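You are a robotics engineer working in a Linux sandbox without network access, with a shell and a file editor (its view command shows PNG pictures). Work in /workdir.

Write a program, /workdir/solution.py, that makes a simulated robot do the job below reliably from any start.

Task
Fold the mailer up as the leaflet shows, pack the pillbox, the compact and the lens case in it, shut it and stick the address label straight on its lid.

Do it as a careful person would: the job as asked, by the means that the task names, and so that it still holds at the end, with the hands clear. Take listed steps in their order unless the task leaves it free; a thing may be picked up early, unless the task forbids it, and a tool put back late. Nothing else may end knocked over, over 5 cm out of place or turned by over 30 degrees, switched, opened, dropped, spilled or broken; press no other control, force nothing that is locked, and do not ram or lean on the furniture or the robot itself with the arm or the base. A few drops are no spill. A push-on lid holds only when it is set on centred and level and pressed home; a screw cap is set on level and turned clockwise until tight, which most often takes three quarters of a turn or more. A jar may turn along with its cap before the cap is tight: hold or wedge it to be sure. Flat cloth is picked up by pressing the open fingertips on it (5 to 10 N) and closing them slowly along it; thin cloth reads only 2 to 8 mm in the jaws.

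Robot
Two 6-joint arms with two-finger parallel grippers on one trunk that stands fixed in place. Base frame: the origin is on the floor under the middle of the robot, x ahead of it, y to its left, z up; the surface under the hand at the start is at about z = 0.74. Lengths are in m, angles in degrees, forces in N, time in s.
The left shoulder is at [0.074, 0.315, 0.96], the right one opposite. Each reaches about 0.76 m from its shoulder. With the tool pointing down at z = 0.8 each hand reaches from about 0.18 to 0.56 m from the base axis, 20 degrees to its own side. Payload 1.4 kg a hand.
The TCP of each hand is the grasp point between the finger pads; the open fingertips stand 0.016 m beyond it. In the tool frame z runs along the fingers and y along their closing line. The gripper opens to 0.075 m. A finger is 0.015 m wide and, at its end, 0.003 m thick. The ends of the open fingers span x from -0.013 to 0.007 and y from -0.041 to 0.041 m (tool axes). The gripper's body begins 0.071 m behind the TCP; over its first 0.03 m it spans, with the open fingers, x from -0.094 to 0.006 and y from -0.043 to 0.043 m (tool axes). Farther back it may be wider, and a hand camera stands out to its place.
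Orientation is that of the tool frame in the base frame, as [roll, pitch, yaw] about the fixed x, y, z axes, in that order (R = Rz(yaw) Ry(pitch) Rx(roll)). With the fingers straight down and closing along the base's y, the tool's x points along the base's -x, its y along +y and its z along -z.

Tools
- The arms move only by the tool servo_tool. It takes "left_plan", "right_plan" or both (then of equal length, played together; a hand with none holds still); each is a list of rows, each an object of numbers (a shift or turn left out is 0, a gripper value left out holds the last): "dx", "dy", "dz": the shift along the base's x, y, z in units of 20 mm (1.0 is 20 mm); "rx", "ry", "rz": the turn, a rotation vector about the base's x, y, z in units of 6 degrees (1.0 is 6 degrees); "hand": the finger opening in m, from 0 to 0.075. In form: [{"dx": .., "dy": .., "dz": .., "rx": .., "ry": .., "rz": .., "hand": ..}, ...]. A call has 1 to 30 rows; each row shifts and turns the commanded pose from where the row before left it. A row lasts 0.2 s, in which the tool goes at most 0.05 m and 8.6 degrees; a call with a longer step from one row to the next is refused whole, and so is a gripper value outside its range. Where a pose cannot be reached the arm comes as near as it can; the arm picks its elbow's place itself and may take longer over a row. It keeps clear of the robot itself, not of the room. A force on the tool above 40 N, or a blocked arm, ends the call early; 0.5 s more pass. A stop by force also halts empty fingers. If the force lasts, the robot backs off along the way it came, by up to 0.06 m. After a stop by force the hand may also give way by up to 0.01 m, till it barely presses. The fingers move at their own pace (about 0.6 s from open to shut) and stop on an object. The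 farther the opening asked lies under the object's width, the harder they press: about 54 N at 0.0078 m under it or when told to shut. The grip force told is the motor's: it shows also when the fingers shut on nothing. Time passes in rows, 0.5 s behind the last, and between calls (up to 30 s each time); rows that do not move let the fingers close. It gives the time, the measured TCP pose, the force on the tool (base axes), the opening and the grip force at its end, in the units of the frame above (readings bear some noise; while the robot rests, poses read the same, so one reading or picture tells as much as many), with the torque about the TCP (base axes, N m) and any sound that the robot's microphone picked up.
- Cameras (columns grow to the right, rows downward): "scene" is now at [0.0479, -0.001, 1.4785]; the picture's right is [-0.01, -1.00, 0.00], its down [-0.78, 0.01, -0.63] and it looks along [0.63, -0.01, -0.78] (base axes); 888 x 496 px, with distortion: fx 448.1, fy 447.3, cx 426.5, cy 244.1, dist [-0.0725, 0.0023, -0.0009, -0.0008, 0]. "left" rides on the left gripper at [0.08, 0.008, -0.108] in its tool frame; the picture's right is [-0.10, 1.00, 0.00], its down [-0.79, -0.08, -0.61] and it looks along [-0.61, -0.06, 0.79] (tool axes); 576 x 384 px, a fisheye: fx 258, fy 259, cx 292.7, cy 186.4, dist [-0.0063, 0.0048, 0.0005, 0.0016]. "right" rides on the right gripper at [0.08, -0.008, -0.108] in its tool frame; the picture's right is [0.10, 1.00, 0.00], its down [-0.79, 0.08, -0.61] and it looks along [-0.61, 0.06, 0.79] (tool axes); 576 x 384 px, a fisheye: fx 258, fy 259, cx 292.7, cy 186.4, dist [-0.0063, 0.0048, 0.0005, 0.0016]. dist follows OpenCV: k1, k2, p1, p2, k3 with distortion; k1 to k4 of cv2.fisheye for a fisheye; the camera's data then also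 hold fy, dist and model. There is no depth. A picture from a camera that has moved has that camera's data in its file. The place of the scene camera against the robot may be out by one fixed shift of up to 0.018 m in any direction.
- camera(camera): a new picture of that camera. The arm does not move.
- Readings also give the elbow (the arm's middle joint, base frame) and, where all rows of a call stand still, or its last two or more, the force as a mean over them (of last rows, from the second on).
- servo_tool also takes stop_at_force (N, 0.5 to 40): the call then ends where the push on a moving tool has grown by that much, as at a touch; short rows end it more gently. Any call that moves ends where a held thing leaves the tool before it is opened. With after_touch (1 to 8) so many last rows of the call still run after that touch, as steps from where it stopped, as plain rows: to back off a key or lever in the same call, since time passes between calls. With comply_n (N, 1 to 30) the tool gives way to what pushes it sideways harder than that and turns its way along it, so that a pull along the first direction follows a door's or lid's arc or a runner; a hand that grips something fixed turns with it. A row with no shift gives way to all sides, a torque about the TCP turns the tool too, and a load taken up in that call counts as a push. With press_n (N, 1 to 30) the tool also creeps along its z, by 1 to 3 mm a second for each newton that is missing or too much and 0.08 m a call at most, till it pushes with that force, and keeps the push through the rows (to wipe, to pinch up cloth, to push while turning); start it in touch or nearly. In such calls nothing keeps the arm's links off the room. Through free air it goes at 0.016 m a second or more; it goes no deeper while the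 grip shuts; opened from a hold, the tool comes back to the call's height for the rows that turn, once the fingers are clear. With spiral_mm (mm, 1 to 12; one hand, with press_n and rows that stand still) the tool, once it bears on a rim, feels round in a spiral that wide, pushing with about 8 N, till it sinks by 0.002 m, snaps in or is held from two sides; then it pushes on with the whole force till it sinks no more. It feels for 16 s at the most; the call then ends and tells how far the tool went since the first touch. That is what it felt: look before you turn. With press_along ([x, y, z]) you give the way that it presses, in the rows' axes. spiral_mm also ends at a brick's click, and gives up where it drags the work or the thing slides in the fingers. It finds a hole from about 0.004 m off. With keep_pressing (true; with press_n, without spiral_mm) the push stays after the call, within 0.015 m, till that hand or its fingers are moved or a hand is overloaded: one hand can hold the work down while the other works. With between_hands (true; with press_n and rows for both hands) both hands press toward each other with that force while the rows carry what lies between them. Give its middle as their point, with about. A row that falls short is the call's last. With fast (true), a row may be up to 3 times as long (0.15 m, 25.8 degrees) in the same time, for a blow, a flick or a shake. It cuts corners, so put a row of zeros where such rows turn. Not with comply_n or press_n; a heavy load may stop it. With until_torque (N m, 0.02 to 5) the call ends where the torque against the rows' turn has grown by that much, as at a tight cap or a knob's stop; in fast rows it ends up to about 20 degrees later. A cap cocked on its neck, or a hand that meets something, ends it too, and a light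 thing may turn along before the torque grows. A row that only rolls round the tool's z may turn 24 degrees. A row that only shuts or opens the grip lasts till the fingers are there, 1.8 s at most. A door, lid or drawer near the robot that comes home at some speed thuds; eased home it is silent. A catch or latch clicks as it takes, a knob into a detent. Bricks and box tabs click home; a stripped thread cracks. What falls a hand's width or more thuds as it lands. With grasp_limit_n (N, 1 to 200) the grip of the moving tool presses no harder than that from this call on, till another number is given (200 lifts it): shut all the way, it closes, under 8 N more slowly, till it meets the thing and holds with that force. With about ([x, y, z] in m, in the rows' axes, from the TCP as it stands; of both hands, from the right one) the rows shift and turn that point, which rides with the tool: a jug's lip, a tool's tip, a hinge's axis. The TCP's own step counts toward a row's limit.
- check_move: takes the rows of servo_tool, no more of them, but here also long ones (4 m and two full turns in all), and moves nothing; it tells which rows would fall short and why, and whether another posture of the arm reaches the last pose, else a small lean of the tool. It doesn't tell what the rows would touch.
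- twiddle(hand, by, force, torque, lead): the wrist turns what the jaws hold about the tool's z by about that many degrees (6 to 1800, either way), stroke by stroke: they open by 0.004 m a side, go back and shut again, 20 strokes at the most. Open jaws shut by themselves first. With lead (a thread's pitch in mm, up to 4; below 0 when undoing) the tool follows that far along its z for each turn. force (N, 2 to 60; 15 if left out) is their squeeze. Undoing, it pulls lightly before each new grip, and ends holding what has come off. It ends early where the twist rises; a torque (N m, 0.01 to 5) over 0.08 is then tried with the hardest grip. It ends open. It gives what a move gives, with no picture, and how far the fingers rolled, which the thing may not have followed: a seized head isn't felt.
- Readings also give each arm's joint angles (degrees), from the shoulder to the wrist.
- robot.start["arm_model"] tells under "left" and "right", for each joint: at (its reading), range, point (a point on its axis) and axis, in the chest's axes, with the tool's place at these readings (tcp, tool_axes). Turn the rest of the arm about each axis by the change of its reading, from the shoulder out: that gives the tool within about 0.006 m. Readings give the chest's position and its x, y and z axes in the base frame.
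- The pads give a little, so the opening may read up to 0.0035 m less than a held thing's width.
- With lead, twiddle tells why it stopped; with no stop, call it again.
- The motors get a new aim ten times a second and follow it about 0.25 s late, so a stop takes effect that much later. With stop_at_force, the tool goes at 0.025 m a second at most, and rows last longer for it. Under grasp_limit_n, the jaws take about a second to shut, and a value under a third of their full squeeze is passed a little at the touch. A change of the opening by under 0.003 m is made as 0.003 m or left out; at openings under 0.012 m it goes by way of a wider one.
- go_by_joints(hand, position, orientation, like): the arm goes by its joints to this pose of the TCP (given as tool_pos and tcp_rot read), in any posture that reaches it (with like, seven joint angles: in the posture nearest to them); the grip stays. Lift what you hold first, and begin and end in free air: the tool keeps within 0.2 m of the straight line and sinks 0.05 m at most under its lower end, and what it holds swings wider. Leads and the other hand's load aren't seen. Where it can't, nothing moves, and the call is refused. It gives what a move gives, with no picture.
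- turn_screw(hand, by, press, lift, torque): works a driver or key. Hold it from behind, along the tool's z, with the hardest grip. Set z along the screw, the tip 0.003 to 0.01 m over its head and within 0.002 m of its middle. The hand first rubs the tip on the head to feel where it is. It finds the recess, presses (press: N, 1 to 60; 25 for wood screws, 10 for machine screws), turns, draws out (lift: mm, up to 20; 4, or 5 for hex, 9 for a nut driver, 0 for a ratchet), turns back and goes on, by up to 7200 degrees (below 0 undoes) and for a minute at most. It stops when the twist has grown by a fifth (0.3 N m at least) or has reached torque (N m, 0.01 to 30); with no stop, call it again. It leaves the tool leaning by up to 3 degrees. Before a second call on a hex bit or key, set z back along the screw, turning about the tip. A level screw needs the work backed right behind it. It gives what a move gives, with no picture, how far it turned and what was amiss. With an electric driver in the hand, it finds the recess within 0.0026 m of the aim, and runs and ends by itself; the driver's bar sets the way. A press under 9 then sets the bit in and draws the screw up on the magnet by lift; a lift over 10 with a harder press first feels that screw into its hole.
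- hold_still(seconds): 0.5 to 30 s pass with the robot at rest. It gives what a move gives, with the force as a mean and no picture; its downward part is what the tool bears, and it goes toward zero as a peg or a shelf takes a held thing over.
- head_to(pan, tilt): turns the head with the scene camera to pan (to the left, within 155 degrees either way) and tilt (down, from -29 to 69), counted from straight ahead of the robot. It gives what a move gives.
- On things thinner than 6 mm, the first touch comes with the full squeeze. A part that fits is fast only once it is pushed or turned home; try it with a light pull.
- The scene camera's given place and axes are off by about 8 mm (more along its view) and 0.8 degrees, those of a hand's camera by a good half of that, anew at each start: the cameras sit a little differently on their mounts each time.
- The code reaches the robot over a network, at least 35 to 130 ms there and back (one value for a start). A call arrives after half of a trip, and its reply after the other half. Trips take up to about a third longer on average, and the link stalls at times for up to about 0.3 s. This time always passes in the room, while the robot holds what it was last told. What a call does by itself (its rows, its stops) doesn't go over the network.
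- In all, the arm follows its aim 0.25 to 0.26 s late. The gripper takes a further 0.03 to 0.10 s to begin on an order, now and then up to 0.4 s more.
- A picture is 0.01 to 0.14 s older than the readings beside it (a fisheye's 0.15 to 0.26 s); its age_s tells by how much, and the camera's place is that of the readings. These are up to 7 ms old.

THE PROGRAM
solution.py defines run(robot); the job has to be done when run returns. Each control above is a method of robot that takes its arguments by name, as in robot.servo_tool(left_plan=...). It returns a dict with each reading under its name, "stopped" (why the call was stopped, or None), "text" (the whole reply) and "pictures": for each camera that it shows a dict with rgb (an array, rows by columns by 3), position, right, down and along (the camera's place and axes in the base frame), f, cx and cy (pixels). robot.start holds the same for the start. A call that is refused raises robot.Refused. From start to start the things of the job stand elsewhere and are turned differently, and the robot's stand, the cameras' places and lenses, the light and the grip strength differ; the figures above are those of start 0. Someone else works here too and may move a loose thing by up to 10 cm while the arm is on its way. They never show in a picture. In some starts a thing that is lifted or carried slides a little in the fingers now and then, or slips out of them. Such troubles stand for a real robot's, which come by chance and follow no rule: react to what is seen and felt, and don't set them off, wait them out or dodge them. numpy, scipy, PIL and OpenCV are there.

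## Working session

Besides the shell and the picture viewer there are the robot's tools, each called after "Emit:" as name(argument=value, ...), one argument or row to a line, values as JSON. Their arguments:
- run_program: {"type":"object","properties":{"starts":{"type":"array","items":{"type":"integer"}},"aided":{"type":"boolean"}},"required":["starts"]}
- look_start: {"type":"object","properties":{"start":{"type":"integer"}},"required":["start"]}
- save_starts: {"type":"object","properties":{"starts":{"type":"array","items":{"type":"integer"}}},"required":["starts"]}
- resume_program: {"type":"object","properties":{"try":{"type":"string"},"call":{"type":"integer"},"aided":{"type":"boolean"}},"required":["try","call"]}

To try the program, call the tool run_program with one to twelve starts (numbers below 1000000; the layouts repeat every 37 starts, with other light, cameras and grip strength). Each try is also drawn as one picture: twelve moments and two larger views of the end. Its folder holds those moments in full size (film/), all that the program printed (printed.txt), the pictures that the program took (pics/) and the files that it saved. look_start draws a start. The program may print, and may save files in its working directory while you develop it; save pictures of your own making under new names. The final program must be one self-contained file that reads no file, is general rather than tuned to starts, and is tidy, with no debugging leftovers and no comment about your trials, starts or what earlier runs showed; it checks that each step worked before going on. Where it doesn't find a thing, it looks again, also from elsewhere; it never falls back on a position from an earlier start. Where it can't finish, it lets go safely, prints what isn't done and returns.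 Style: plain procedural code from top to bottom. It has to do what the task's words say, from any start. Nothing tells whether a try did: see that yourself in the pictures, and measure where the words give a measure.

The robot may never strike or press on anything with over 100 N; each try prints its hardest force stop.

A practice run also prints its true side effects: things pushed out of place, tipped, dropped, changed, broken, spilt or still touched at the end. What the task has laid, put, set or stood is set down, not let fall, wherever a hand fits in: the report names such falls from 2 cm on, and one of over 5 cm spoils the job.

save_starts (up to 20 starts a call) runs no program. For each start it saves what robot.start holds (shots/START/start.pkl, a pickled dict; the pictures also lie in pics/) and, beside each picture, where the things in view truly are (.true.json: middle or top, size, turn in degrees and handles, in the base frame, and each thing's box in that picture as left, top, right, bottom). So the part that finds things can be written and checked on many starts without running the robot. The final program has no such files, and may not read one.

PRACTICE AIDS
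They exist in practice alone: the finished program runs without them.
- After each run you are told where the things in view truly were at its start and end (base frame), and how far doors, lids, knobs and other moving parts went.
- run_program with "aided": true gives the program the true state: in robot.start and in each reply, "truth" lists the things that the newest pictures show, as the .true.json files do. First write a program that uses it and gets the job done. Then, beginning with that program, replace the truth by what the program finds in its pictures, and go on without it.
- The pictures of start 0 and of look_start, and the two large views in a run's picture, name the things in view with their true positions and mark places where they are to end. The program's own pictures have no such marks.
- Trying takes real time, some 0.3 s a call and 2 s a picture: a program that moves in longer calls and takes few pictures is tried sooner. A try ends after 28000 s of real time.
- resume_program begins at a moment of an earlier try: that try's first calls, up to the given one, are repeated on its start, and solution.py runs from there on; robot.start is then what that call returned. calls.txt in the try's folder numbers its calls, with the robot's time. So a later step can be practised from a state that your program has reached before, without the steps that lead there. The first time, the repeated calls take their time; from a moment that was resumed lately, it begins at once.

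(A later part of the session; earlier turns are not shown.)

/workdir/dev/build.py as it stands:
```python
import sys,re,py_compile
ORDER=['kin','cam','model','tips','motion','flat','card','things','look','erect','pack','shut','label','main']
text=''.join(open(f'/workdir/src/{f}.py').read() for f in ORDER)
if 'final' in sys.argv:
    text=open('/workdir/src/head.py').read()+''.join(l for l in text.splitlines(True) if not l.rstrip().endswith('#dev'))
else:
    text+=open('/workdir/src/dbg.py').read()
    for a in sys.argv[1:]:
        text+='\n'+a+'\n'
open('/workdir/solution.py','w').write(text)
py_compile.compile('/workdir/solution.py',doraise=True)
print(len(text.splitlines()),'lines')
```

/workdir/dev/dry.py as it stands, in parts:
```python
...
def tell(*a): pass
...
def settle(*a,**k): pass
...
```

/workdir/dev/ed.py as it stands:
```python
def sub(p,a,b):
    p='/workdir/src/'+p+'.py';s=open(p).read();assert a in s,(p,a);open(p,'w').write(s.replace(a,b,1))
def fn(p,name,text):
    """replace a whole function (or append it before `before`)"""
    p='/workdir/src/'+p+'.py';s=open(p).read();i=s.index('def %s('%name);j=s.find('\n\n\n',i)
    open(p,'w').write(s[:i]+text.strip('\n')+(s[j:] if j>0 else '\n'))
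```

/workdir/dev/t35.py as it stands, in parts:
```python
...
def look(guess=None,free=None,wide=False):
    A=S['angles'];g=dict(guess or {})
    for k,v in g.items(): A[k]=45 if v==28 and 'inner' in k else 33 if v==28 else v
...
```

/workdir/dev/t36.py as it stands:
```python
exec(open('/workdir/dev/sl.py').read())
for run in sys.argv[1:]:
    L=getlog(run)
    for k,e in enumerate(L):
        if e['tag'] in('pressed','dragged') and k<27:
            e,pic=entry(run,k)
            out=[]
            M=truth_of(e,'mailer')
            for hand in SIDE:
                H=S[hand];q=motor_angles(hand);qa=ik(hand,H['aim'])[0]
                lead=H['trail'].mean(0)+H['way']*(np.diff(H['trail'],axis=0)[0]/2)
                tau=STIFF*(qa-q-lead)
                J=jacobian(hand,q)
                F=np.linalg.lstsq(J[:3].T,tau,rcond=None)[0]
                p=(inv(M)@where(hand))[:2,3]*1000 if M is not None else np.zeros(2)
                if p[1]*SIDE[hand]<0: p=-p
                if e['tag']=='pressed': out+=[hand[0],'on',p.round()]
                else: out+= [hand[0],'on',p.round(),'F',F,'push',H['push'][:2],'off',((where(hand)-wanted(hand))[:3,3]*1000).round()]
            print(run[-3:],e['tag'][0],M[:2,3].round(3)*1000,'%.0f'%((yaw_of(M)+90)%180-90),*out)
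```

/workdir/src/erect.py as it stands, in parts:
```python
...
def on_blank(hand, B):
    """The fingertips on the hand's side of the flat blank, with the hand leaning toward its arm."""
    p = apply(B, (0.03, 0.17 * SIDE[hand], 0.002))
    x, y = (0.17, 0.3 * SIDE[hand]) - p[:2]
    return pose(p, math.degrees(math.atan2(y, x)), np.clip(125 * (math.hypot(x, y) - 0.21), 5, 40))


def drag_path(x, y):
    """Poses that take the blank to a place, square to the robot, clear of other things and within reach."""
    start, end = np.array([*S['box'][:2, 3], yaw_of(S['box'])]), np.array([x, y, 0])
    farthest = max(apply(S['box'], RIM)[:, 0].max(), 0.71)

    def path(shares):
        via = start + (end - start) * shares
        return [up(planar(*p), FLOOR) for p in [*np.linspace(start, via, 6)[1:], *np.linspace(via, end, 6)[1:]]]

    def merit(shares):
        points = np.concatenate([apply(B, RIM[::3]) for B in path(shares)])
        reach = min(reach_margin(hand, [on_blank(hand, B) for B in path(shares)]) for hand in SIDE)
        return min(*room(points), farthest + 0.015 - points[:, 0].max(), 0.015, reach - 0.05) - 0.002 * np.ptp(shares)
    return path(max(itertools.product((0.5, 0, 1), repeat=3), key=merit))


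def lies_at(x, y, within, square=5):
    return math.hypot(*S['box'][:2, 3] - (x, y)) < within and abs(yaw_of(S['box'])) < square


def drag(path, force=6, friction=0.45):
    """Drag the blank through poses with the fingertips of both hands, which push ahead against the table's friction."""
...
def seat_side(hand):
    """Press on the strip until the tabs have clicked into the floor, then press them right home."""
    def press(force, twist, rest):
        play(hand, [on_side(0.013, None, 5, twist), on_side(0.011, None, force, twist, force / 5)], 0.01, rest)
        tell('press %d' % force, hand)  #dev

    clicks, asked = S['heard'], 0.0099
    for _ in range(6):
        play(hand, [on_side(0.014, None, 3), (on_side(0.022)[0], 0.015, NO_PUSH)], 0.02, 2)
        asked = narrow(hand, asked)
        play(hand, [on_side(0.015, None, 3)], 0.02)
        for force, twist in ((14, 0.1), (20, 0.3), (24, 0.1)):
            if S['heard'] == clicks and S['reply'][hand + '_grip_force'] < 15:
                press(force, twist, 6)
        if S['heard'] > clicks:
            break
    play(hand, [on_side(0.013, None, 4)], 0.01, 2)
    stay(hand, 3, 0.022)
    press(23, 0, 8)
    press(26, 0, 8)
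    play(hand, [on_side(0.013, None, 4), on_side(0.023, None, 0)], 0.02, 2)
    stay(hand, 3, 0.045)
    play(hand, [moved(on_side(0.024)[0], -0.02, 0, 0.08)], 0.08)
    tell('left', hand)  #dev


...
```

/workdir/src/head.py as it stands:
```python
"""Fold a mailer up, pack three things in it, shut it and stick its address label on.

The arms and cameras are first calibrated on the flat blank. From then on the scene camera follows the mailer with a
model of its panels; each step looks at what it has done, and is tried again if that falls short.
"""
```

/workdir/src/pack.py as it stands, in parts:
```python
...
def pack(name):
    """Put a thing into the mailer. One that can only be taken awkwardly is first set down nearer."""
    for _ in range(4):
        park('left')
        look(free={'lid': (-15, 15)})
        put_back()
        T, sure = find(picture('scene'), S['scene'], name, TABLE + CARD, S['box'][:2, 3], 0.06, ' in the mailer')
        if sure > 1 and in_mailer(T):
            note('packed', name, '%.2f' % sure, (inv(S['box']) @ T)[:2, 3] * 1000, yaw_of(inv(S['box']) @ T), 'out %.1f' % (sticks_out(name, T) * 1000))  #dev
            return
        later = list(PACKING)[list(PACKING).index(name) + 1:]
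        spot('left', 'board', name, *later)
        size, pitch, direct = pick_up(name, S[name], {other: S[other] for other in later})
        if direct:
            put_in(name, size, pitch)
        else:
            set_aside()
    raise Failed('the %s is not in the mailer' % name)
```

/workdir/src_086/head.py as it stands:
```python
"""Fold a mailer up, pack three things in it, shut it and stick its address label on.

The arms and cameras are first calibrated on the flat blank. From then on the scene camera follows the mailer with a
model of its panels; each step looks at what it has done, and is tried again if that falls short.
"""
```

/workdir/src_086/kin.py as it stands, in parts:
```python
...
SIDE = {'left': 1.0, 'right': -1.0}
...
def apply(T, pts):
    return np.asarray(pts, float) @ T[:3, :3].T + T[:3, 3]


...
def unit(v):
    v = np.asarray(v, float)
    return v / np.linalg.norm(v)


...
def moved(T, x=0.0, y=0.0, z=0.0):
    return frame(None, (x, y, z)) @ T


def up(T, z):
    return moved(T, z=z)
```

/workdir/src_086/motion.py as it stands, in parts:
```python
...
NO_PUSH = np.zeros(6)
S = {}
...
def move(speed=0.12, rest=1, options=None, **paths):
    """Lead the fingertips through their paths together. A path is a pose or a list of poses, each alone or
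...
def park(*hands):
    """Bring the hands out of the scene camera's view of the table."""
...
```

```bash
cd /workdir && python3 - <<'E'
exec(open('/workdir/dev/ed.py').read())
fn('erect','drag','''def drag(path, force=6):
    """Drag the blank through poses with the fingertips of both hands. They lead against the table's friction:
    by a push, but by a distance where they go away from the shoulder, since a push would lift them there."""
    poses = {hand: [on_blank(hand, B) for B in [S['box']] + path] for hand in SIDE}
    move(0.15, **{hand: [(up(P[0], 0.1), 0.0), up(P[0], 0.016)] for hand, P in poses.items()})
    settle(*SIDE, tries=2)
    keys = {hand: [P[0], (None, None, (0, 0, -force))] for hand, P in poses.items()}
    move(0.03, **keys)
    tell('pressed', 'left', 'scene')  #dev
    for hand, P in poses.items():
        keys[hand] = []
        for A, B in zip(P, P[1:]):
            step, out = (B - A)[:3, 3], unit(np.r_[B[:2, 3] - (0.074, 0.315 * SIDE[hand]), 0])
            way = step / max(np.linalg.norm(step), 0.002)
            away = out * max(way @ out, 0)
            keys[hand].append((moved(B, *0.03 * away), None, force * (0.45 * (way - away) - (0, 0, 1))))
    move(0.06, **keys)
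    tell('dragged', 'right', 'scene')  #dev
    move(0.08, **{hand: [(P[-1], None, (0, 0, -force / 2)), (up(P[-1], 0.01), None, NO_PUSH), up(P[-1], 0.1)] for hand, P in poses.items()})
    park(*SIDE)
    S['box'] = path[-1]
    look(wide=True)
''')
E
python3 dev/build.py "DEV['stop']='raising the back wall'"
```

```text
2205 lines
```

Emit:
run_program(
  starts=[147,139,123,121],
  aided=true,
)

```text
start 147: the program ran to its end; ended at 143 s after 75 calls; force stops 0; side effects: none; picture: runs/090_start147/film.png
truly, at the start (base frame, m): mailer middle [0.459, 0.001, 0.741], turned -35.0 degrees; pillbox middle [0.491, 0.332, 0.759], turned 90.0 degrees; mailer inside top [0.461, 0.004, 0.743], turned -35.0 degrees; compact middle [0.571, 0.332, 0.758], turned 90.0 degrees; lens case middle [0.651, 0.332, 0.758], turned 90.0 degrees; address label middle [0.431, -0.405, 0.815], turned -112.0 degrees; mailer front wall middle [0.409, -0.071, 0.741], turned to 0.0 degrees (shut 90.0, open 0.0); mailer left front ear middle [0.319, -0.007, 0.741], turned to -0.0 degrees (shut 90.0, open 0.0); mailer right front ear middle [0.499, -0.133, 0.741], turned to -0.0 degrees (shut 90.0, open 0.0); mailer left outer wall middle [0.361, 0.07, 0.741], turned to -0.0 degrees (shut 90.0, open 0.0); mailer left wall top middle [0.333, 0.09, 0.741], turned to 0.0 degrees (shut 90.0, open 0.0); mailer left inner wall middle [0.305, 0.11, 0.741], turned to 0.0 degrees (shut 90.0, open 0.0); mailer right outer wall middle [0.557, -0.068, 0.741], turned to -0.0 degrees (shut 90.0, open 0.0); mailer back wall middle [0.51, 0.073, 0.741], turned to -0.0 degrees (shut 90.0, open 0.0); mailer left back ear middle [0.419, 0.135, 0.741], turned to 0.0 degrees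 (shut 90.0, open 0.0); mailer right wall top middle [0.586, -0.089, 0.741], turned to 0.0 degrees (shut 90.0, open 0.0)
truly, at the end (base frame, m): mailer middle [0.398, -0.003, 0.742], turned -81.0 degrees; pillbox middle [0.491, 0.332, 0.759], turned 90.0 degrees; mailer inside top [0.402, -0.002, 0.743], turned -81.0 degrees; compact middle [0.571, 0.332, 0.758], turned 90.0 degrees; lens case middle [0.651, 0.332, 0.758], turned 90.0 degrees; address label middle [0.431, -0.405, 0.815], turned -112.0 degrees; label feeder middle [0.466, -0.42, 0.777], turned -112.0 degrees; mailer right inner wall middle [0.427, -0.19, 0.742], turned to 0.1 degrees (shut 90.0, open 0.0); mailer left inner wall middle [0.369, 0.184, 0.742], turned to 0.0 degrees (shut 90.0, open 0.0); mailer right wall top middle [0.421, -0.156, 0.742], turned to -0.1 degrees (shut 90.0, open 0.0); mailer right front ear middle [0.329, -0.125, 0.742], turned to 0.0 degrees (shut 90.0, open 0.0); mailer left wall top middle [0.374, 0.15, 0.742], turned to -0.0 degrees (shut 90.0, open 0.0); mailer right outer wall middle [0.416, -0.121, 0.742], turned to 0.0 degrees (shut 90.0, open 0.0); lost property board middle [0.576, 0.332, 0.745], turned 90.0 degrees; mailer left outer wall middle [0.379, 0.116, 0.742], turned to 0.0 degrees (shut 90.0, open 0.0); mailer left front ear middle [0.295, 0.093, 0.742], turned to 0.0 degrees (shut 90.0, open 0.0)
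truly, parts that move: mailer front wall turns from 90 (shut) to 0 (open) degrees: 0 at the start, 0 to 0 on the way, 0 at the end; mailer left front ear turns from 90 (shut) to 0 (open) degrees: -0 at the start, -0 to -0 on the way, 0 at the end; mailer right front ear turns from 90 (shut) to 0 (open) degrees: -0 at the start, -0 to -0 on the way, 0 at the end; mailer left outer wall turns from 90 (shut) to 0 (open) degrees: -0 at the start, -0 to -0 on the way, 0 at the end; mailer left wall top turns from 90 (shut) to 0 (open) degrees: 0 at the start, -0.1 to 0 on the way, -0 at the end; mailer left inner wall turns from 90 (shut) to 0 (open) degrees: 0 at the start, 0 to 0.1 on the way, 0 at the end; mailer right outer wall turns from 90 (shut) to 0 (open) degrees: -0 at the start, -0 to -0 on the way, 0 at the end; mailer back wall turns from 90 (shut) to 0 (open) degrees: -0 at the start, -0 to -0 on the way, -0 at the end

start 139: the program ran to its end; ended at 161 s after 87 calls; force stops 0; side effects: none; picture: runs/090_start139/film.png
truly, at the start (base frame, m): mailer middle [0.361, 0.04, 0.741], turned -131.0 degrees; pillbox middle [0.457, 0.363, 0.759], turned -103.0 degrees; mailer inside top [0.364, 0.038, 0.743], turned -131.0 degrees; compact middle [0.379, 0.381, 0.758], turned -103.0 degrees; lens case middle [0.301, 0.399, 0.758], turned -103.0 degrees; address label middle [0.357, -0.364, 0.815], turned -61.0 degrees; lost property board middle [0.374, 0.382, 0.745], turned -103.0 degrees; mailer right outer wall middle [0.282, -0.05, 0.741], turned to -0.0 degrees (shut 90.0, open 0.0); mailer right front ear middle [0.223, 0.015, 0.741], turned to -0.0 degrees (shut 90.0, open 0.0); mailer right wall top middle [0.259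, -0.076, 0.741], turned to 0.0 degrees (shut 90.0, open 0.0); mailer right inner wall middle [0.237, -0.102, 0.741], turned to 0.0 degrees (shut 90.0, open 0.0); mailer front wall middle [0.295, 0.098, 0.741], turned to 0.0 degrees (shut 90.0, open 0.0); mailer right back ear middle [0.354, -0.099, 0.741], turned to 0.0 degrees (shut 90.0, open 0.0); mailer back wall middle [0.427, -0.018, 0.741], turned to -0.0 degrees (shut 90.0, open 0.0); mailer left front ear middle [0.368, 0.18, 0.741], turned to -0.0 degrees (shut 90.0, open 0.0); mailer right lid wing middle [0.427, -0.15, 0.741], turned to 0.0 degrees (shut 90.0, open 0.0)
truly, at the end (base frame, m): mailer middle [0.399, 0.029, 0.742], turned -95.0 degrees; pillbox middle [0.457, 0.363, 0.759], turned -103.0 degrees; mailer inside top [0.403, 0.029, 0.743], turned -95.0 degrees; compact middle [0.379, 0.381, 0.758], turned -103.0 degrees; lens case middle [0.301, 0.399, 0.758], turned -103.0 degrees; address label middle [0.357, -0.364, 0.815], turned -61.0 degrees; label feeder middle [0.39, -0.345, 0.777], turned -61.0 degrees; lost property board middle [0.374, 0.382, 0.745], turned -103.0 degrees; mailer left inner wall middle [0.416, 0.217, 0.742], turned to 0.1 degrees (shut 90.0, open 0.0); mailer left wall top middle [0.413, 0.183, 0.742], turned to -0.1 degrees (shut 90.0, open 0.0); mailer left front ear middle [0.323, 0.146, 0.742], turned to 0.0 degrees (shut 90.0, open 0.0); mailer right inner wall middle [0.382, -0.159, 0.742], turned to 0.1 degrees (shut 90.0, open 0.0); mailer left outer wall middle [0.41, 0.149, 0.742], turned to 0.0 degrees (shut 90.0, open 0.0); mailer right wall top middle [0.385, -0.125, 0.742], turned to -0.1 degrees (shut 90.0, open 0.0)
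truly, parts that move: mailer right outer wall turns from 90 (shut) to 0 (open) degrees: -0 at the start, -0 to -0 on the way, 0 at the end; mailer right front ear turns from 90 (shut) to 0 (open) degrees: -0 at the start, -0 to -0 on the way, 0 at the end; mailer right wall top turns from 90 (shut) to 0 (open) degrees: 0 at the start, -0.1 to 0 on the way, -0.1 at the end; mailer right inner wall turns from 90 (shut) to 0 (open) degrees: 0 at the start, 0 to 0.1 on the way, 0.1 at the end; mailer front wall turns from 90 (shut) to 0 (open) degrees: 0 at the start, 0 to 0 on the way, 0 at the end; mailer right back ear turns from 90 (shut) to 0 (open) degrees: 0 at the start, 0 to 0 on the way, 0 at the end; mailer back wall turns from 90 (shut) to 0 (open) degrees: -0 at the start, -0 to -0 on the way, -0 at the end; mailer left front ear turns from 90 (shut) to 0 (open) degrees: -0 at the start, -0 to -0 on the way, 0 at the end

start 123: the program ran to its end; ended at 137 s after 77 calls; force stops 0; side effects: none; picture: runs/090_start123/film.png
truly, at the start (base frame, m): mailer middle [0.417, -0.044, 0.741], turned -30.0 degrees; pillbox middle [0.483, 0.462, 0.759], turned 7.0 degrees; mailer inside top [0.419, -0.041, 0.743], turned -30.0 degrees; compact middle [0.493, 0.383, 0.758], turned 7.0 degrees; lens case middle [0.503, 0.304, 0.758], turned 7.0 degrees; address label middle [0.471, -0.375, 0.815], turned -93.0 degrees; mailer left front ear middle [0.279, -0.064, 0.741], turned to -0.0 degrees (shut 90.0, open 0.0); mailer left outer wall middle [0.313, 0.016, 0.741], turned to -0.0 degrees (shut 90.0, open 0.0); mailer left wall top middle [0.283, 0.033, 0.741], turned to -0.0 degrees (shut 90.0, open 0.0); mailer left inner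 wall middle [0.254, 0.05, 0.741], turned to -0.0 degrees (shut 90.0, open 0.0); mailer front wall middle [0.374, -0.12, 0.741], turned to 0.0 degrees (shut 90.0, open 0.0); mailer left back ear middle [0.365, 0.086, 0.741], turned to 0.0 degrees (shut 90.0, open 0.0); mailer back wall middle [0.461, 0.032, 0.741], turned to -0.0 degrees (shut 90.0, open 0.0); mailer right front ear middle [0.469, -0.174, 0.741], turned to -0.0 degrees (shut 90.0, open 0.0); mailer right outer wall middle [0.521, -0.104, 0.741], turned to -0.0 degrees (shut 90.0, open 0.0); lost property board middle [0.494, 0.378, 0.745], turned 7.0 degrees
truly, at the end (base frame, m): mailer middle [0.389, -0.025, 0.742], turned -84.0 degrees; pillbox middle [0.483, 0.462, 0.759], turned 7.0 degrees; mailer inside top [0.393, -0.025, 0.743], turned -84.0 degrees; compact middle [0.493, 0.383, 0.758], turned 7.0 degrees; lens case middle [0.503, 0.304, 0.758], turned 7.0 degrees; address label middle [0.471, -0.375, 0.815], turned -93.0 degrees; label feeder middle [0.509, -0.377, 0.777], turned -93.0 degrees; mailer right inner wall middle [0.407, -0.214, 0.742], turned to 0.1 degrees (shut 90.0, open 0.0); lost property board middle [0.494, 0.378, 0.745], turned 7.0 degrees; mailer right wall top middle [0.404, -0.179, 0.742], turned to -0.1 degrees (shut 90.0, open 0.0); mailer right front ear middle [0.313, -0.143, 0.742], turned to 0.0 degrees (shut 90.0, open 0.0); mailer left inner wall middle [0.37, 0.163, 0.742], turned to 0.1 degrees (shut 90.0, open 0.0); mailer right outer wall middle [0.4, -0.145, 0.742], turned to 0.0 degrees (shut 90.0, open 0.0); mailer left wall top middle [0.373, 0.129, 0.742], turned to -0.1 degrees (shut 90.0, open 0.0); mailer left outer wall middle [0.377, 0.094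, 0.742], turned to 0.0 degrees (shut 90.0, open 0.0)
truly, parts that move: mailer left front ear turns from 90 (shut) to 0 (open) degrees: -0 at the start, -0 to -0 on the way, 0 at the end; mailer left outer wall turns from 90 (shut) to 0 (open) degrees: -0 at the start, -0 to -0 on the way, 0 at the end; mailer left wall top turns from 90 (shut) to 0 (open) degrees: -0 at the start, -0.1 to -0 on the way, -0.1 at the end; mailer left inner wall turns from 90 (shut) to 0 (open) degrees: -0 at the start, -0.1 to 0.1 on the way, 0.1 at the end; mailer front wall turns from 90 (shut) to 0 (open) degrees: 0 at the start, 0 to 0 on the way, 0 at the end; mailer left back ear turns from 90 (shut) to 0 (open) degrees: 0 at the start, 0 to 0 on the way, 0 at the end; mailer back wall turns from 90 (shut) to 0 (open) degrees: -0 at the start, -0 to -0 on the way, -0 at the end; mailer right front ear turns from 90 (shut) to 0 (open) degrees: -0 at the start, -0 to -0 on the way, 0 at the end

start 121: the program ran to its end; ended at 141 s after 75 calls; force stops 0; side effects: none; picture: runs/090_start121/film.png
truly, at the start (base frame, m): mailer middle [0.463, -0.09, 0.741], turned -149.0 degrees; pillbox middle [0.598, 0.348, 0.759], turned -10.0 degrees; mailer inside top [0.465, -0.093, 0.743], turned -149.0 degrees; compact middle [0.584, 0.27, 0.758], turned -10.0 degrees; lens case middle [0.569, 0.191, 0.758], turned -10.0 degrees; address label middle [0.423, -0.521, 0.815], turned -98.0 degrees; mailer right wall top middle [0.33, -0.169, 0.741], turned to 0.0 degrees (shut 90.0, open 0.0); mailer right inner wall middle [0.3, -0.187, 0.741], turned to 0.0 degrees (shut 90.0, open 0.0); mailer right outer wall middle [0.36, -0.151, 0.741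], turned to -0.0 degrees (shut 90.0, open 0.0); mailer right front ear middle [0.324, -0.072, 0.741], turned to -0.0 degrees (shut 90.0, open 0.0); mailer right back ear middle [0.413, -0.221, 0.741], turned to 0.0 degrees (shut 90.0, open 0.0); mailer front wall middle [0.418, -0.015, 0.741], turned to 0.0 degrees (shut 90.0, open 0.0); mailer back wall middle [0.508, -0.166, 0.741], turned to -0.0 degrees (shut 90.0, open 0.0); mailer right lid wing middle [0.466, -0.291, 0.741], turned to 0.0 degrees (shut 90.0, open 0.0); mailer lid middle [0.552, -0.24, 0.741], turned to -0.0 degrees (shut 90.0, open 0.0); mailer left front ear middle [0.513, 0.041, 0.741], turned to -0.0 degrees (shut 90.0, open 0.0)
truly, at the end (base frame, m): mailer middle [0.42, -0.026, 0.742], turned -95.0 degrees; pillbox middle [0.609, 0.37, 0.759], turned -16.0 degrees; mailer inside top [0.424, -0.027, 0.743], turned -95.0 degrees; compact middle [0.588, 0.293, 0.758], turned -16.0 degrees; lens case middle [0.566, 0.216, 0.758], turned -16.0 degrees; address label middle [0.423, -0.521, 0.815], turned -98.0 degrees; label feeder middle [0.461, -0.526, 0.777], turned -98.0 degrees; mailer right inner wall middle [0.402, -0.215, 0.742], turned to 0.1 degrees (shut 90.0, open 0.0); mailer right wall top middle [0.406, -0.18, 0.742], turned to -0.1 degrees (shut 90.0, open 0.0); mailer right front ear middle [0.324, -0.128, 0.742], turned to 0.0 degrees (shut 90.0, open 0.0); mailer right outer wall middle [0.409, -0.146, 0.742], turned to 0.0 degrees (shut 90.0, open 0.0); mailer left inner wall middle [0.438, 0.162, 0.742], turned to 0.0 degrees (shut 90.0, open 0.0); mailer left wall top middle [0.435, 0.128, 0.742], turned to -0.0 degrees (shut 90.0, open 0.0); lost property board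 middle [0.586, 0.29, 0.745], turned -16.0 degrees; mailer left front ear middle [0.344, 0.091, 0.742], turned to 0.0 degrees (shut 90.0, open 0.0); mailer right back ear middle [0.496, -0.144, 0.742], turned to 0.0 degrees (shut 90.0, open 0.0)
truly, parts that move: mailer right wall top turns from 90 (shut) to 0 (open) degrees: 0 at the start, -0.1 to 0 on the way, -0.1 at the end; mailer right inner wall turns from 90 (shut) to 0 (open) degrees: 0 at the start, 0 to 0.1 on the way, 0.1 at the end; mailer right outer wall turns from 90 (shut) to 0 (open) degrees: -0 at the start, -0 to -0 on the way, 0 at the end; mailer right front ear turns from 90 (shut) to 0 (open) degrees: -0 at the start, -0 to -0 on the way, 0 at the end; mailer right back ear turns from 90 (shut) to 0 (open) degrees: 0 at the start, 0 to 0 on the way, 0 at the end; mailer front wall turns from 90 (shut) to 0 (open) degrees: 0 at the start, 0 to 0 on the way, 0 at the end; mailer back wall turns from 90 (shut) to 0 (open) degrees: -0 at the start, -0 to -0 on the way, -0 at the end; mailer right lid wing turns from 90 (shut) to 0 (open) degrees: 0 at the start, 0 to 0 on the way, 0 at the end
```

```bash
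cd /workdir && python3 dev/t36.py 090_start{147,139,123,121}
```

```text
147 p [459. -14.] 55 l on [ 37. 172.] r on [  22. -169.]
147 d [394. -27.] 28 l on [106. 160.] F [ 4.5  0.8 -7.1] push [0.3 0.8] off [-55.  10.  -5.] r on [ -38. -153.] F [-0.2  1.  -7.6] push [-2.7 -0.4] off [-8. -4. -2.]
147 p [393. -28.] 27 l on [ 34. 174.] r on [  24. -166.]
147 d [398. -18.] 9 l on [ 73. 169.] F [ 1.4  0.8 -5.9] push [0.5 1.1] off [-21.   6.  -4.] r on [  11. -164.] F [-1.6  1.2 -6.3] push [-2.7  0.2] off [-6. -3. -2.]
139 p [360.  44.] -41 l on [ 26. 171.] r on [  31. -171.]
139 d [351.  53.] -23 l on [ 18. 170.] F [-0.7 -0.5 -7.5] push [-2.7  0.4] off [-6.  3. -1.] r on [ 111. -163.] F [  8.9  -1.1 -10. ] push [ 0.5 -1. ] off [-76. -12.  -4.]
139 p [350.  53.] -23 l on [ 26. 170.] r on [  33. -172.]
139 d [386.  36.] -9 l on [ 28. 169.] F [-1.3 -0.7 -4.9] push [-0.5 -1.3] off [-1. -1. -0.] r on [  59. -170.] F [  6.2   0.6 -10.7] push [ 0.6 -1.3] off [-46. -12.  -2.]
139 p [386.  36.] -9 l on [ 25. 169.] r on [  31. -170.]
139 d [398.  33.] -5 l on [ 25. 170.] F [ 1.7 -0.4 -7.1] push [-0.1 -0.2] off [-3.  0. -1.] r on [  41. -170.] F [  5.9   0.5 -10.5] push [ 0.5 -1.1] off [-40. -11.  -1.]
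123 p [422. -49.] 60 l on [ 36. 171.] r on [  27. -170.]
123 d [357. -56.] 28 l on [123. 160.] F [ 9.1  1.9 -9.5] push [0.5 1.1] off [-74.   4.  -6.] r on [   2. -158.] F [-0.6  1.1 -7.5] push [-2.7 -0.2] off [-7. -4. -1.]
123 p [356. -56.] 28 l on [ 34. 174.] r on [  24. -168.]
123 d [394. -30.] 6 l on [ 60. 172.] F [ 3.   0.8 -7.7] push [0.6 1.3] off [-27.   8.  -2.] r on [  20. -166.] F [-0.9  1.9 -6.6] push [-2.1  1.7] off [-8. -2. -1.]
121 p [459. -92.] -59 l on [ 32. 169.] r on [  27. -171.]
121 d [425. -36.] -13 l on [-26. 183.] F [-0.1  2.5 -5.8] push [0.  2.7] off [ 1.  3. -0.] r on [  49. -157.] F [-1.   3.3 -5.9] push [-0.8  2.4] off [-12.  -8.  -0.]
121 p [424. -36.] -13 l on [ 30. 170.] r on [  29. -169.]
121 d [416. -28.] -5 l on [ 13. 172.] F [-0.5  0.2 -5.3] push [0. 0.] off [ 4. -3.  0.] r on [  28. -169.] F [ 0.6  0.5 -6. ] push [0. 0.] off [-11.  -4.  -1.]
```

```bash
cd /workdir && cat dev/t35.py; python3 dev/t35.py 2>&1 | cut -c1-150 | awk 'NR<=40'
```

```text
exec(open('/workdir/dev/clear.py').read())
def look(guess=None,free=None,wide=False):
    A=S['angles'];g=dict(guess or {})
    for k,v in g.items(): A[k]=45 if v==28 and 'inner' in k else 33 if v==28 else v
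_job=job
def job(): return _job()[:4]
for i in (1,2,4,7,10,11,12,24,28,29,35,36):
    out=dry(i)
    RR=[r for r in ROWS if r[0]=='laying the blank square']
    if not RR: print(i,'no drag');continue
    cam=min((apply(fk(h,r[1][h][0]),(0.08,0,-0.108)) for r in RR for h in SIDE if apply(fk(h,r[1][h][0]),(0.08,0,-0.108))[2]<0.9),key=lambda p:p[0])
    low=[r for r in RR if to_tip(fk('left',r[1]['left'][0]))[2,3]<0.76]
    rm=min(min(room(np.array([apply(to_tip(fk(h,r[1][h][0])),p) for p in ((0,0,0),(0.08,0,-0.125),(-0.094,0.04,-0.087),(-0.094,-0.04,-0.087))]))[1] for h in SIDE) for r in low)
    print(i,'yaw %.0f'%((LAY[i]['mailer']['yaw']+180)%180-90),out[1:],[n[1:] for n in NOTES],{k[:8]:round(float(v),2) for k,v in margins().items()},'cam',(cam*1000).round(),'feeder %.0f'%(rm*1000),arms('laying the blank square',4)[:3])
1 yaw 55 [] [('-0.070',), (['0.48', '0.30'],), (array([350., -70.]),)] {'finding ': 0.34, 'laying t': 0.34, 'raising ': 0.19} cam [267. 116. 846.] fee
2 yaw -52 [] [('0.005',), (['0.40', '0.41'],), (array([365.,  10.]),)] {'finding ': 0.34, 'laying t': 0.34, 'raising ': 0.3} cam [ 255. -192.  860.] f
4 yaw 27 [] [('-0.070',), (['0.48', '0.30'],), (array([350., -70.]),)] {'finding ': 0.34, 'laying t': 0.34, 'raising ': 0.19} cam [337.  50. 828.] fee
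7 yaw -27 [] [('0.000',), (['0.41', '0.41'],), (array([365.,   0.]),)] {'finding ': 0.34, 'laying t': 0.34, 'raising ': 0.34} cam [ 309. -286.  860.] 
10 yaw -59 [] [('-0.025',), (['0.44', '0.37'],), (array([365., -20.]),)] {'finding ': 0.34, 'laying t': 0.06, 'raising ': 0.25} cam [ 255. -250.  876.
11 yaw -16 [] [('0.000',), (['0.41', '0.41'],), (array([365.,   0.]),)] {'finding ': 0.34, 'laying t': 0.34, 'raising ': 0.34} cam [348. 214. 850.] fe
12 yaw 60 [] [('-0.020',), (['0.43', '0.38'],), (array([365., -20.]),)] {'finding ': 0.34, 'laying t': 0.34, 'raising ': 0.25} cam [244. 150. 869.] fe
24 yaw 19 [] [('-0.070',), (['0.48', '0.30'],), (array([350., -70.]),)] {'finding ': 0.34, 'laying t': 0.34, 'raising ': 0.19} cam [252. 204. 871.] fe
28 yaw -41 [] [('0.025',), (['0.37', '0.44'],), (array([365.,  30.]),)] {'finding ': 0.34, 'laying t': 0.34, 'raising ': 0.2} cam [ 230. -187.  876.] 
29 yaw 1 [] [('0.030',), (['0.36', '0.44'],), (array([365.,  30.]),)] {'finding ': 0.34, 'laying t': 0.34, 'raising ': 0.2} cam [346. 235. 852.] feede
35 yaw -64 [] [('0.005',), (['0.40', '0.41'],), (array([365.,  10.]),)] {'finding ': 0.34, 'laying t': 0.06, 'raising ': 0.3} cam [ 268. -162.  857.] 
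36 yaw 55 [] [('0.000',), (['0.41', '0.41'],), (array([365.,   0.]),)] {'finding ': 0.34, 'laying t': 0.34, 'raising ': 0.34} cam [275. 189. 876.] fee
```

```bash
cd /workdir && python3 - <<'E'
exec(open('/workdir/dev/ed.py').read())
sub('erect','''    """Poses that take the blank to a place, square to the robot, clear of other things and within reach."""''',
'''    """The first stretch of a way that takes the blank to a place, square to the robot, clear of other things and within reach."""''')
sub('erect','''    return path(max(itertools.product((0.5, 0, 1), repeat=3), key=merit))
''','''    way, sides = path(max(itertools.product((0.5, 0, 1), repeat=3), key=merit)), ((0, 0.17, 0), (0, -0.17, 0))
    return way[:1] + [B for B in way[1:] if np.abs(apply(B, sides) - apply(S['box'], sides)).max() < 0.11]
''')
sub('erect','''    for _ in range(4):
        if lies_at(*goal, 0.022, 9):''','''    for _ in range(6):
        if lies_at(*goal, 0.022, 9):''')
E
cat src/pack.py src/things.py
```

```text
# For each thing: its length and width, its place in the mailer, and the hand's heading there with its roll on
# the way in and at the floor.
PACKING = {'pillbox': (0.098, 0.032, (0.022, 0.0), 90, -14, -14), 'compact': (0.056, 0.056, (-0.008, 0.03), 180, -6, -6),
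           'lens case': (0.062, 0.03, (-0.012, -0.031), 90, -10, -2)}
PADS = (0.002, 0, 0)


def in_mailer(T):
    return outside(T[:3, 3], S['box'], 0.113, 0.16) < 0


def sticks_out(name, T):
    """How far a packed thing reaches into the room that the wings and the tuck flap need."""
    length, breadth = PACKING[name][:2]
    r = 0.005 if name == 'pillbox' else breadth / 2
    x, y, _ = apply(inv(S['box']) @ T, [(*p, 0) for p in oblong(0, length - 2 * r, breadth - 2 * r)]).T
    return max(np.abs(y).max() + r - 0.073, -x.min() + r - 0.05)


def best_grip(name, T, others):
    """The hand's pose on a thing, the breadth that it takes, its pitch, and whether it can go into the mailer so."""
    length, breadth = PACKING[name][:2]
    base = T[2, 3] - STANDS[name][0]
    turns = {'pillbox': (0, 180), 'lens case': (0, 90, 180, 270), 'compact': range(0, 360, 15)}[name]
    found = []
    for turn, pitch, roll in itertools.product(turns, (26, 20, 32, 38, 42), (0, 4, -4, 8, -8, 13, -13)):
        lengthwise = name == 'lens case' and turn % 180 > 0
        size = length if lengthwise else breadth
        half = min(size + 0.024, WIDE) / 2
        G = pose((*T[:2, 3], base + 0.0045 + 0.7 * half * abs(math.sin(math.radians(roll)))), yaw_of(T) + turn, pitch, roll, PADS)
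        fingers = apply(G, list(itertools.product((-0.012, 0.007), (-half - 0.008, half + 0.008), (0,))))
        free = min([outside(fingers, P, *PACKING[other][:2]) for other, P in others.items()] + [0.01])
        direct = pitch <= 32 and abs(roll) <= 4 and not lengthwise
        cost = abs(pitch - 26) / 12 + abs(roll) / 6 + 2 * (not direct) - 200 * free + abs((yaw_of(T) + turn) % 360 - 170) / 150
        if reach_margin('left', [G, up(G, 0.06)]) > 0.04:
            found.append((cost, G, size, pitch, direct))
    if not found:
        raise Failed('the %s is out of reach' % name)
    return min(found, key=lambda grip: grip[0])[1:]


def holding(size):
    return size - 0.007 < width('left') < size + 0.005


def pick_up(name, T, others):
    """Take a thing with the left hand. Gives the grip's figures."""
    G, size, _, _ = best_grip(name, T, others)
    opening = min(size + 0.024, WIDE)
    over = max((moved(G, -back, 0, 0.13) for back in (0, 0.03, 0.06)), key=lambda P: min(reach_margin('left', [P]), 0.1))
    move(0.18, left=[(over, opening), up(G, 0.05)])
    settle('left', within=0.002, tries=2)
    seen, sure = locate(picture('left'), eye_of('left'), name, T[:2, 3], 0.03, ' close by', yaw_of(T))
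    note('hover', name, '%.2f' % sure, (seen - T)[:3, 3] * 1000, '%.1f' % yaw_of(inv(T) @ seen))  #dev
    if sure < 1 or np.linalg.norm(seen[:2, 3] - T[:2, 3]) > 0.025:
        raise Failed('the %s was moved' % name)
    G, size, pitch, direct = best_grip(name, seen, others)
    move(left=[(up(G, 0.05), min(size + 0.024, WIDE)), up(G, 0.022)])
    settle('left')
    move(0.05, left=G)
    stay('left', 2, 0.0, grasp_limit_n=15)
    note('gripped', name, width('left'), pitch, direct)  #dev
    if not holding(size):
        raise Failed('the %s was missed' % name)
    S['load'] = inv(G) @ up(seen, -STANDS[name][0])
    move(left=up(G, 0.04))
    return size, pitch, direct


def let_go(size):
    """Press what the left hand holds lightly on what is under it, and open."""
    move(0.04, left=(wanted('left'), None, (0, 0, -2)))
    move(rest=2, options=dict(grasp_limit_n=200), left=(None, min(size + 0.006, WIDE), NO_PUSH))
    S['load'] = None


def set_aside():
    """Set what the left hand holds down on the table beside the mailer, lying as it is easiest to take."""
    def grip(turn):
        return S['box'] @ frame(rz(math.radians(turn)), (-0.02, 0.17, TABLE - FLOOR)) @ inv(S['load'])

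    G = min((grip(turn) for turn in (0, 180)), key=lambda G: abs(yaw_of(G) % 360 - 135))
    move(0.1, left=[up(G, 0.045), up(G, 0.02)])
    settle('left')
    move(0.04, left=G)
    let_go(width('left') + 0.01)
    lift_off('left')


def put_in(name, size, pitch):
    length, _, (x, y), heading, roll_in, roll = PACKING[name]
    tilt = math.radians(max(pitch - 28, 0))

    def at(z, roll, x=x, y=y):
        return pose((x, y, 0.0065 + z + length / 2 * tilt), heading, min(pitch, 28), roll, PADS)

    play('left', [pose((-0.03, 0.175, 0.05), 160, pitch, 0, PADS), pose((-0.03, 0.16, 0.088), 150, pitch, 0, PADS), at(0.08, roll_in)], 0.1)
    if holding(size) and has_moved():
        play('left', [at(0.08, roll_in)], 0.1)
    if not holding(size):
        S['load'] = None
        raise Failed('the %s has slipped from the fingers' % name)
    play('left', [at(0.05, roll_in), at(0.02, (roll_in + roll) / 2)], 0.08)
    settle('left')
    peek('held', 'left')  #dev
    play('left', [at(0, roll)], 0.04)
    let_go(size)
    if name == 'pillbox':
        play('left', [at(0.025, roll), (at(0.024, 0, -0.024), 0.0), at(0.002, 0, -0.024), at(0.002, -4, -0.004),
                      (at(0.002, -13, 0.018), None, (1, 0, 0)), (at(0.014, -5, 0.0), None, NO_PUSH), at(0.1, 0, 0.0)])
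    else:
        play('left', [at(0.02, (roll_in + roll) / 2), at(0.05, roll_in), at(0.1, roll_in)], 0.1)
    play('left', [pose((-0.04, 0.17, 0.13), 140, 20)], 0.15)


def pack(name):
    """Put a thing into the mailer. One that can only be taken awkwardly is first set down nearer."""
    for _ in range(4):
        park('left')
        look(free={'lid': (-15, 15)})
        put_back()
        T, sure = find(picture('scene'), S['scene'], name, TABLE + CARD, S['box'][:2, 3], 0.06, ' in the mailer')
        if sure > 1 and in_mailer(T):
            note('packed', name, '%.2f' % sure, (inv(S['box']) @ T)[:2, 3] * 1000, yaw_of(inv(S['box']) @ T), 'out %.1f' % (sticks_out(name, T) * 1000))  #dev
            return
        later = list(PACKING)[list(PACKING).index(name) + 1:]
        spot('left', 'board', name, *later)
        size, pitch, direct = pick_up(name, S[name], {other: S[other] for other in later})
        if direct:
            put_in(name, size, pitch)
        else:
            set_aside()
    raise Failed('the %s is not in the mailer' % name)


def disc(x, r):
    return [(x + r * math.cos(a), r * math.sin(a)) for a in np.arange(24) * math.pi / 12]


def oblong(x, length, width):
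    return [(x + i * length / 2, j * width / 2) for i, j in ((1, 1), (-1, 1), (-1, -1), (1, -1))]


def tints(view):
    """How much each pixel has of each tint; the view's colours are shares of the table's."""
    r, g, b, ink = np.moveaxis(view + np.float32((0.03, 0.03, 0.03, 0)), -1, 0)
    pale, deep = np.clip((b / r - 1.45) / 0.25, 0, 1), np.clip((b / r - 1.65) / 0.3, 0, 1)
    return {'pink': np.clip((np.minimum(r, b) / g - 1) / 0.6, 0, 1), 'green': np.clip((g / np.maximum(r, 0.78 * b) - 1.03) / 0.4, 0, 1),
            'blue': deep * b / 1.7, 'slate': deep * np.minimum(b / 0.7, 1), 'pale': pale * np.minimum(b / 1.3, 1),
            'ink': pale * np.minimum(ink / 0.1, 2), 'white': np.minimum(b, 2 * r) / 1.5, 'cool': np.clip(b / r, 1.35, 2)}


# For each thing: the height of its top, and how far either way it may be turned.
STANDS = {'pillbox': (0.018, 90), 'compact': (0.017, 0), 'lens case': (0.017, 180), 'board': (0.01, 90), 'label': (0.075, 90)}
TWO_CAPS = [('green', disc(0.016, 0.0135), 0.009, 1), ('white', disc(-0.016, 0.0135), 0.012, 0.5)]
# How things look: the least score to trust, and the parts of the top, each as (tint, outline, how far down the tint
# goes, how much it counts against the part when seen beside it).
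LOOKS = {'pillbox': (0.72, [('blue', oblong(0, 0.098, 0.032), 0.018, 0.5)]),
         'pillbox close by': (0.35, [('pale', oblong(0, 0.098, 0.032), 0.018, 0.3), ('ink', oblong(0, 0.094, 0.01), 0, 1)]),
         'pillbox in the mailer': (0.35, [('slate', oblong(0, 0.098, 0.032), 0.018, 1)]),
         'compact': (0.22, [('pink', disc(0, 0.027), 0.015, 1)]),
         'lens case': (0.45, TWO_CAPS),
         'lens case close by': (0.3, TWO_CAPS),
         'lens case in the mailer': (0.36, TWO_CAPS),
         'board': (0.35, [('slate', oblong(0, 0.126, 0.246), 0, 0.5)]),
         'label': (0.35, [('white', oblong(0, 0.09, 0.06), 0, 1), ('slate', oblong(0.072, 0.045, 0.11), 0, 0)]),
         'label on the lid': (0.06, [('cool', oblong(0, 0.09, 0.06), 0, 1), ('ink', oblong(0, 0.08, 0.05), 0, 1)])}


def plan_view(pic, C, x, y, z):
    """The picture laid on the level z over the grid of x and y: its colours in shares of the table's, and its thin dark strokes."""
    grid = np.stack(np.broadcast_arrays(x[:, None], y, z), -1)
    rgb = pic['rgb'].astype(np.float32)
    r, g, b = np.moveaxis(rgb, -1, 0) + 1
    wood = (r > 1.12 * g) & (g > 1.25 * b) & (r > 0.35 * np.percentile(r, 95))
    table = np.median(rgb[wood], 0) if wood.mean() > 0.03 else np.percentile(r, 70) * np.array([1, 0.78, 0.52])
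    level = cv2.GaussianBlur(g + b, (0, 0), 0.6)
    ink = cv2.GaussianBlur(1 - level / cv2.morphologyEx(level, cv2.MORPH_CLOSE, np.ones((5, 5))), (0, 0), 0.8)
    return sample(np.dstack([rgb / table, ink]).astype(np.float32), project(pic, C, grid))


def match(pic, C, parts, z, middle, reach, step, turns):
    """The pose within reach of middle at which the parts of a top, on the level z, fit best, and its score."""
    half = int((max(np.linalg.norm(part[1], axis=1).max() for part in parts) + 0.03) / step)
    line = np.arange(-half - int(reach / step), half + int(reach / step) + 1) * step
    tint = tints(plan_view(pic, C, middle[0] + line, middle[1] + line, z))
    slant = np.clip((C[:2, 3] - middle) / (C[2, 3] - z), -2, 2)

    def area(points):
        corners = cv2.convexHull(np.round((points[:, ::-1] / step + half) * 16).astype(np.int32))
        return cv2.fillPoly(np.zeros((2 * half + 1,) * 2, np.uint8), [corners], 255, cv2.LINE_AA, 4).astype(np.float32)

    def mean(colour, mask):
        return cv2.matchTemplate(tint[colour], mask / mask.sum(), cv2.TM_CCORR)

    best = (None, -9)
    for turn in turns:
        R, score = rz(math.radians(turn)), 1
        for colour, outline, depth, against in parts:
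            top = np.array(outline) @ R[:2, :2].T
            whole = np.r_[top, top + depth * slant]
            beside = np.maximum(*(mean(colour, area(np.r_[whole, whole + side * R[:2, 1]]) - area(whole)) for side in (0.006, -0.006)))
            within = 0.85 * mean(colour, area(top)) + 0.15 * mean(colour, area(whole))
            score = score * np.maximum(within - against * beside, 0) ** (1 / len(parts))
        i, j = np.unravel_index(score.argmax(), score.shape)
        if score[i, j] > best[1]:
            best = frame(R, (middle[0] + line[half + i], middle[1] + line[half + j], z)), float(score[i, j])
    return best


def find(pic, C, name, base, middle, reach, how='', yaw=None):
    """Pose of the top of a thing that stands on the level base, and how sure that is (1 is sure enough).
    With a yaw, the thing is known to be turned about so."""
    (height, turn), (least, parts) = STANDS[name], LOOKS.get(name + how, LOOKS[name])
    turns = np.arange(-turn, turn + 1, 6) if yaw is None or not turn else yaw + np.arange(-6, 7, 6)
    T, _ = match(pic, C, parts, base + height, middle, reach, 0.003, turns)
    turns = yaw_of(T) + (np.arange(-6, 6.1, 0.5) if turn else np.zeros(1))
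    T, score = match(pic, C, parts, base + height, T[:2, 3], 0.008, 0.001, turns)
    return T, score / least


def outside(points, T, length, breadth):
    """How far the nearest of the points is from an oblong; below 0 if inside."""
    d = np.abs(apply(inv(T), points)[..., :2]) - (length / 2, breadth / 2)
    return np.min(np.linalg.norm(np.maximum(d, 0), axis=-1) + np.minimum(d.max(-1), 0))


def locate(pic, C, name, middle, reach, how='', yaw=None):
    """Find a thing; a small one may stand on the board or on the table."""
    if name not in ('board', 'label'):
        T, sure = find(pic, C, name, TABLE + STANDS['board'][0], middle, reach, how, yaw)
        if outside(T[:3, 3], S['board'], 0.13, 0.25) < 0:
            return T, sure
        middle, reach = T[:2, 3], 0.02
    return find(pic, C, name, TABLE, middle, reach, how, yaw)
```

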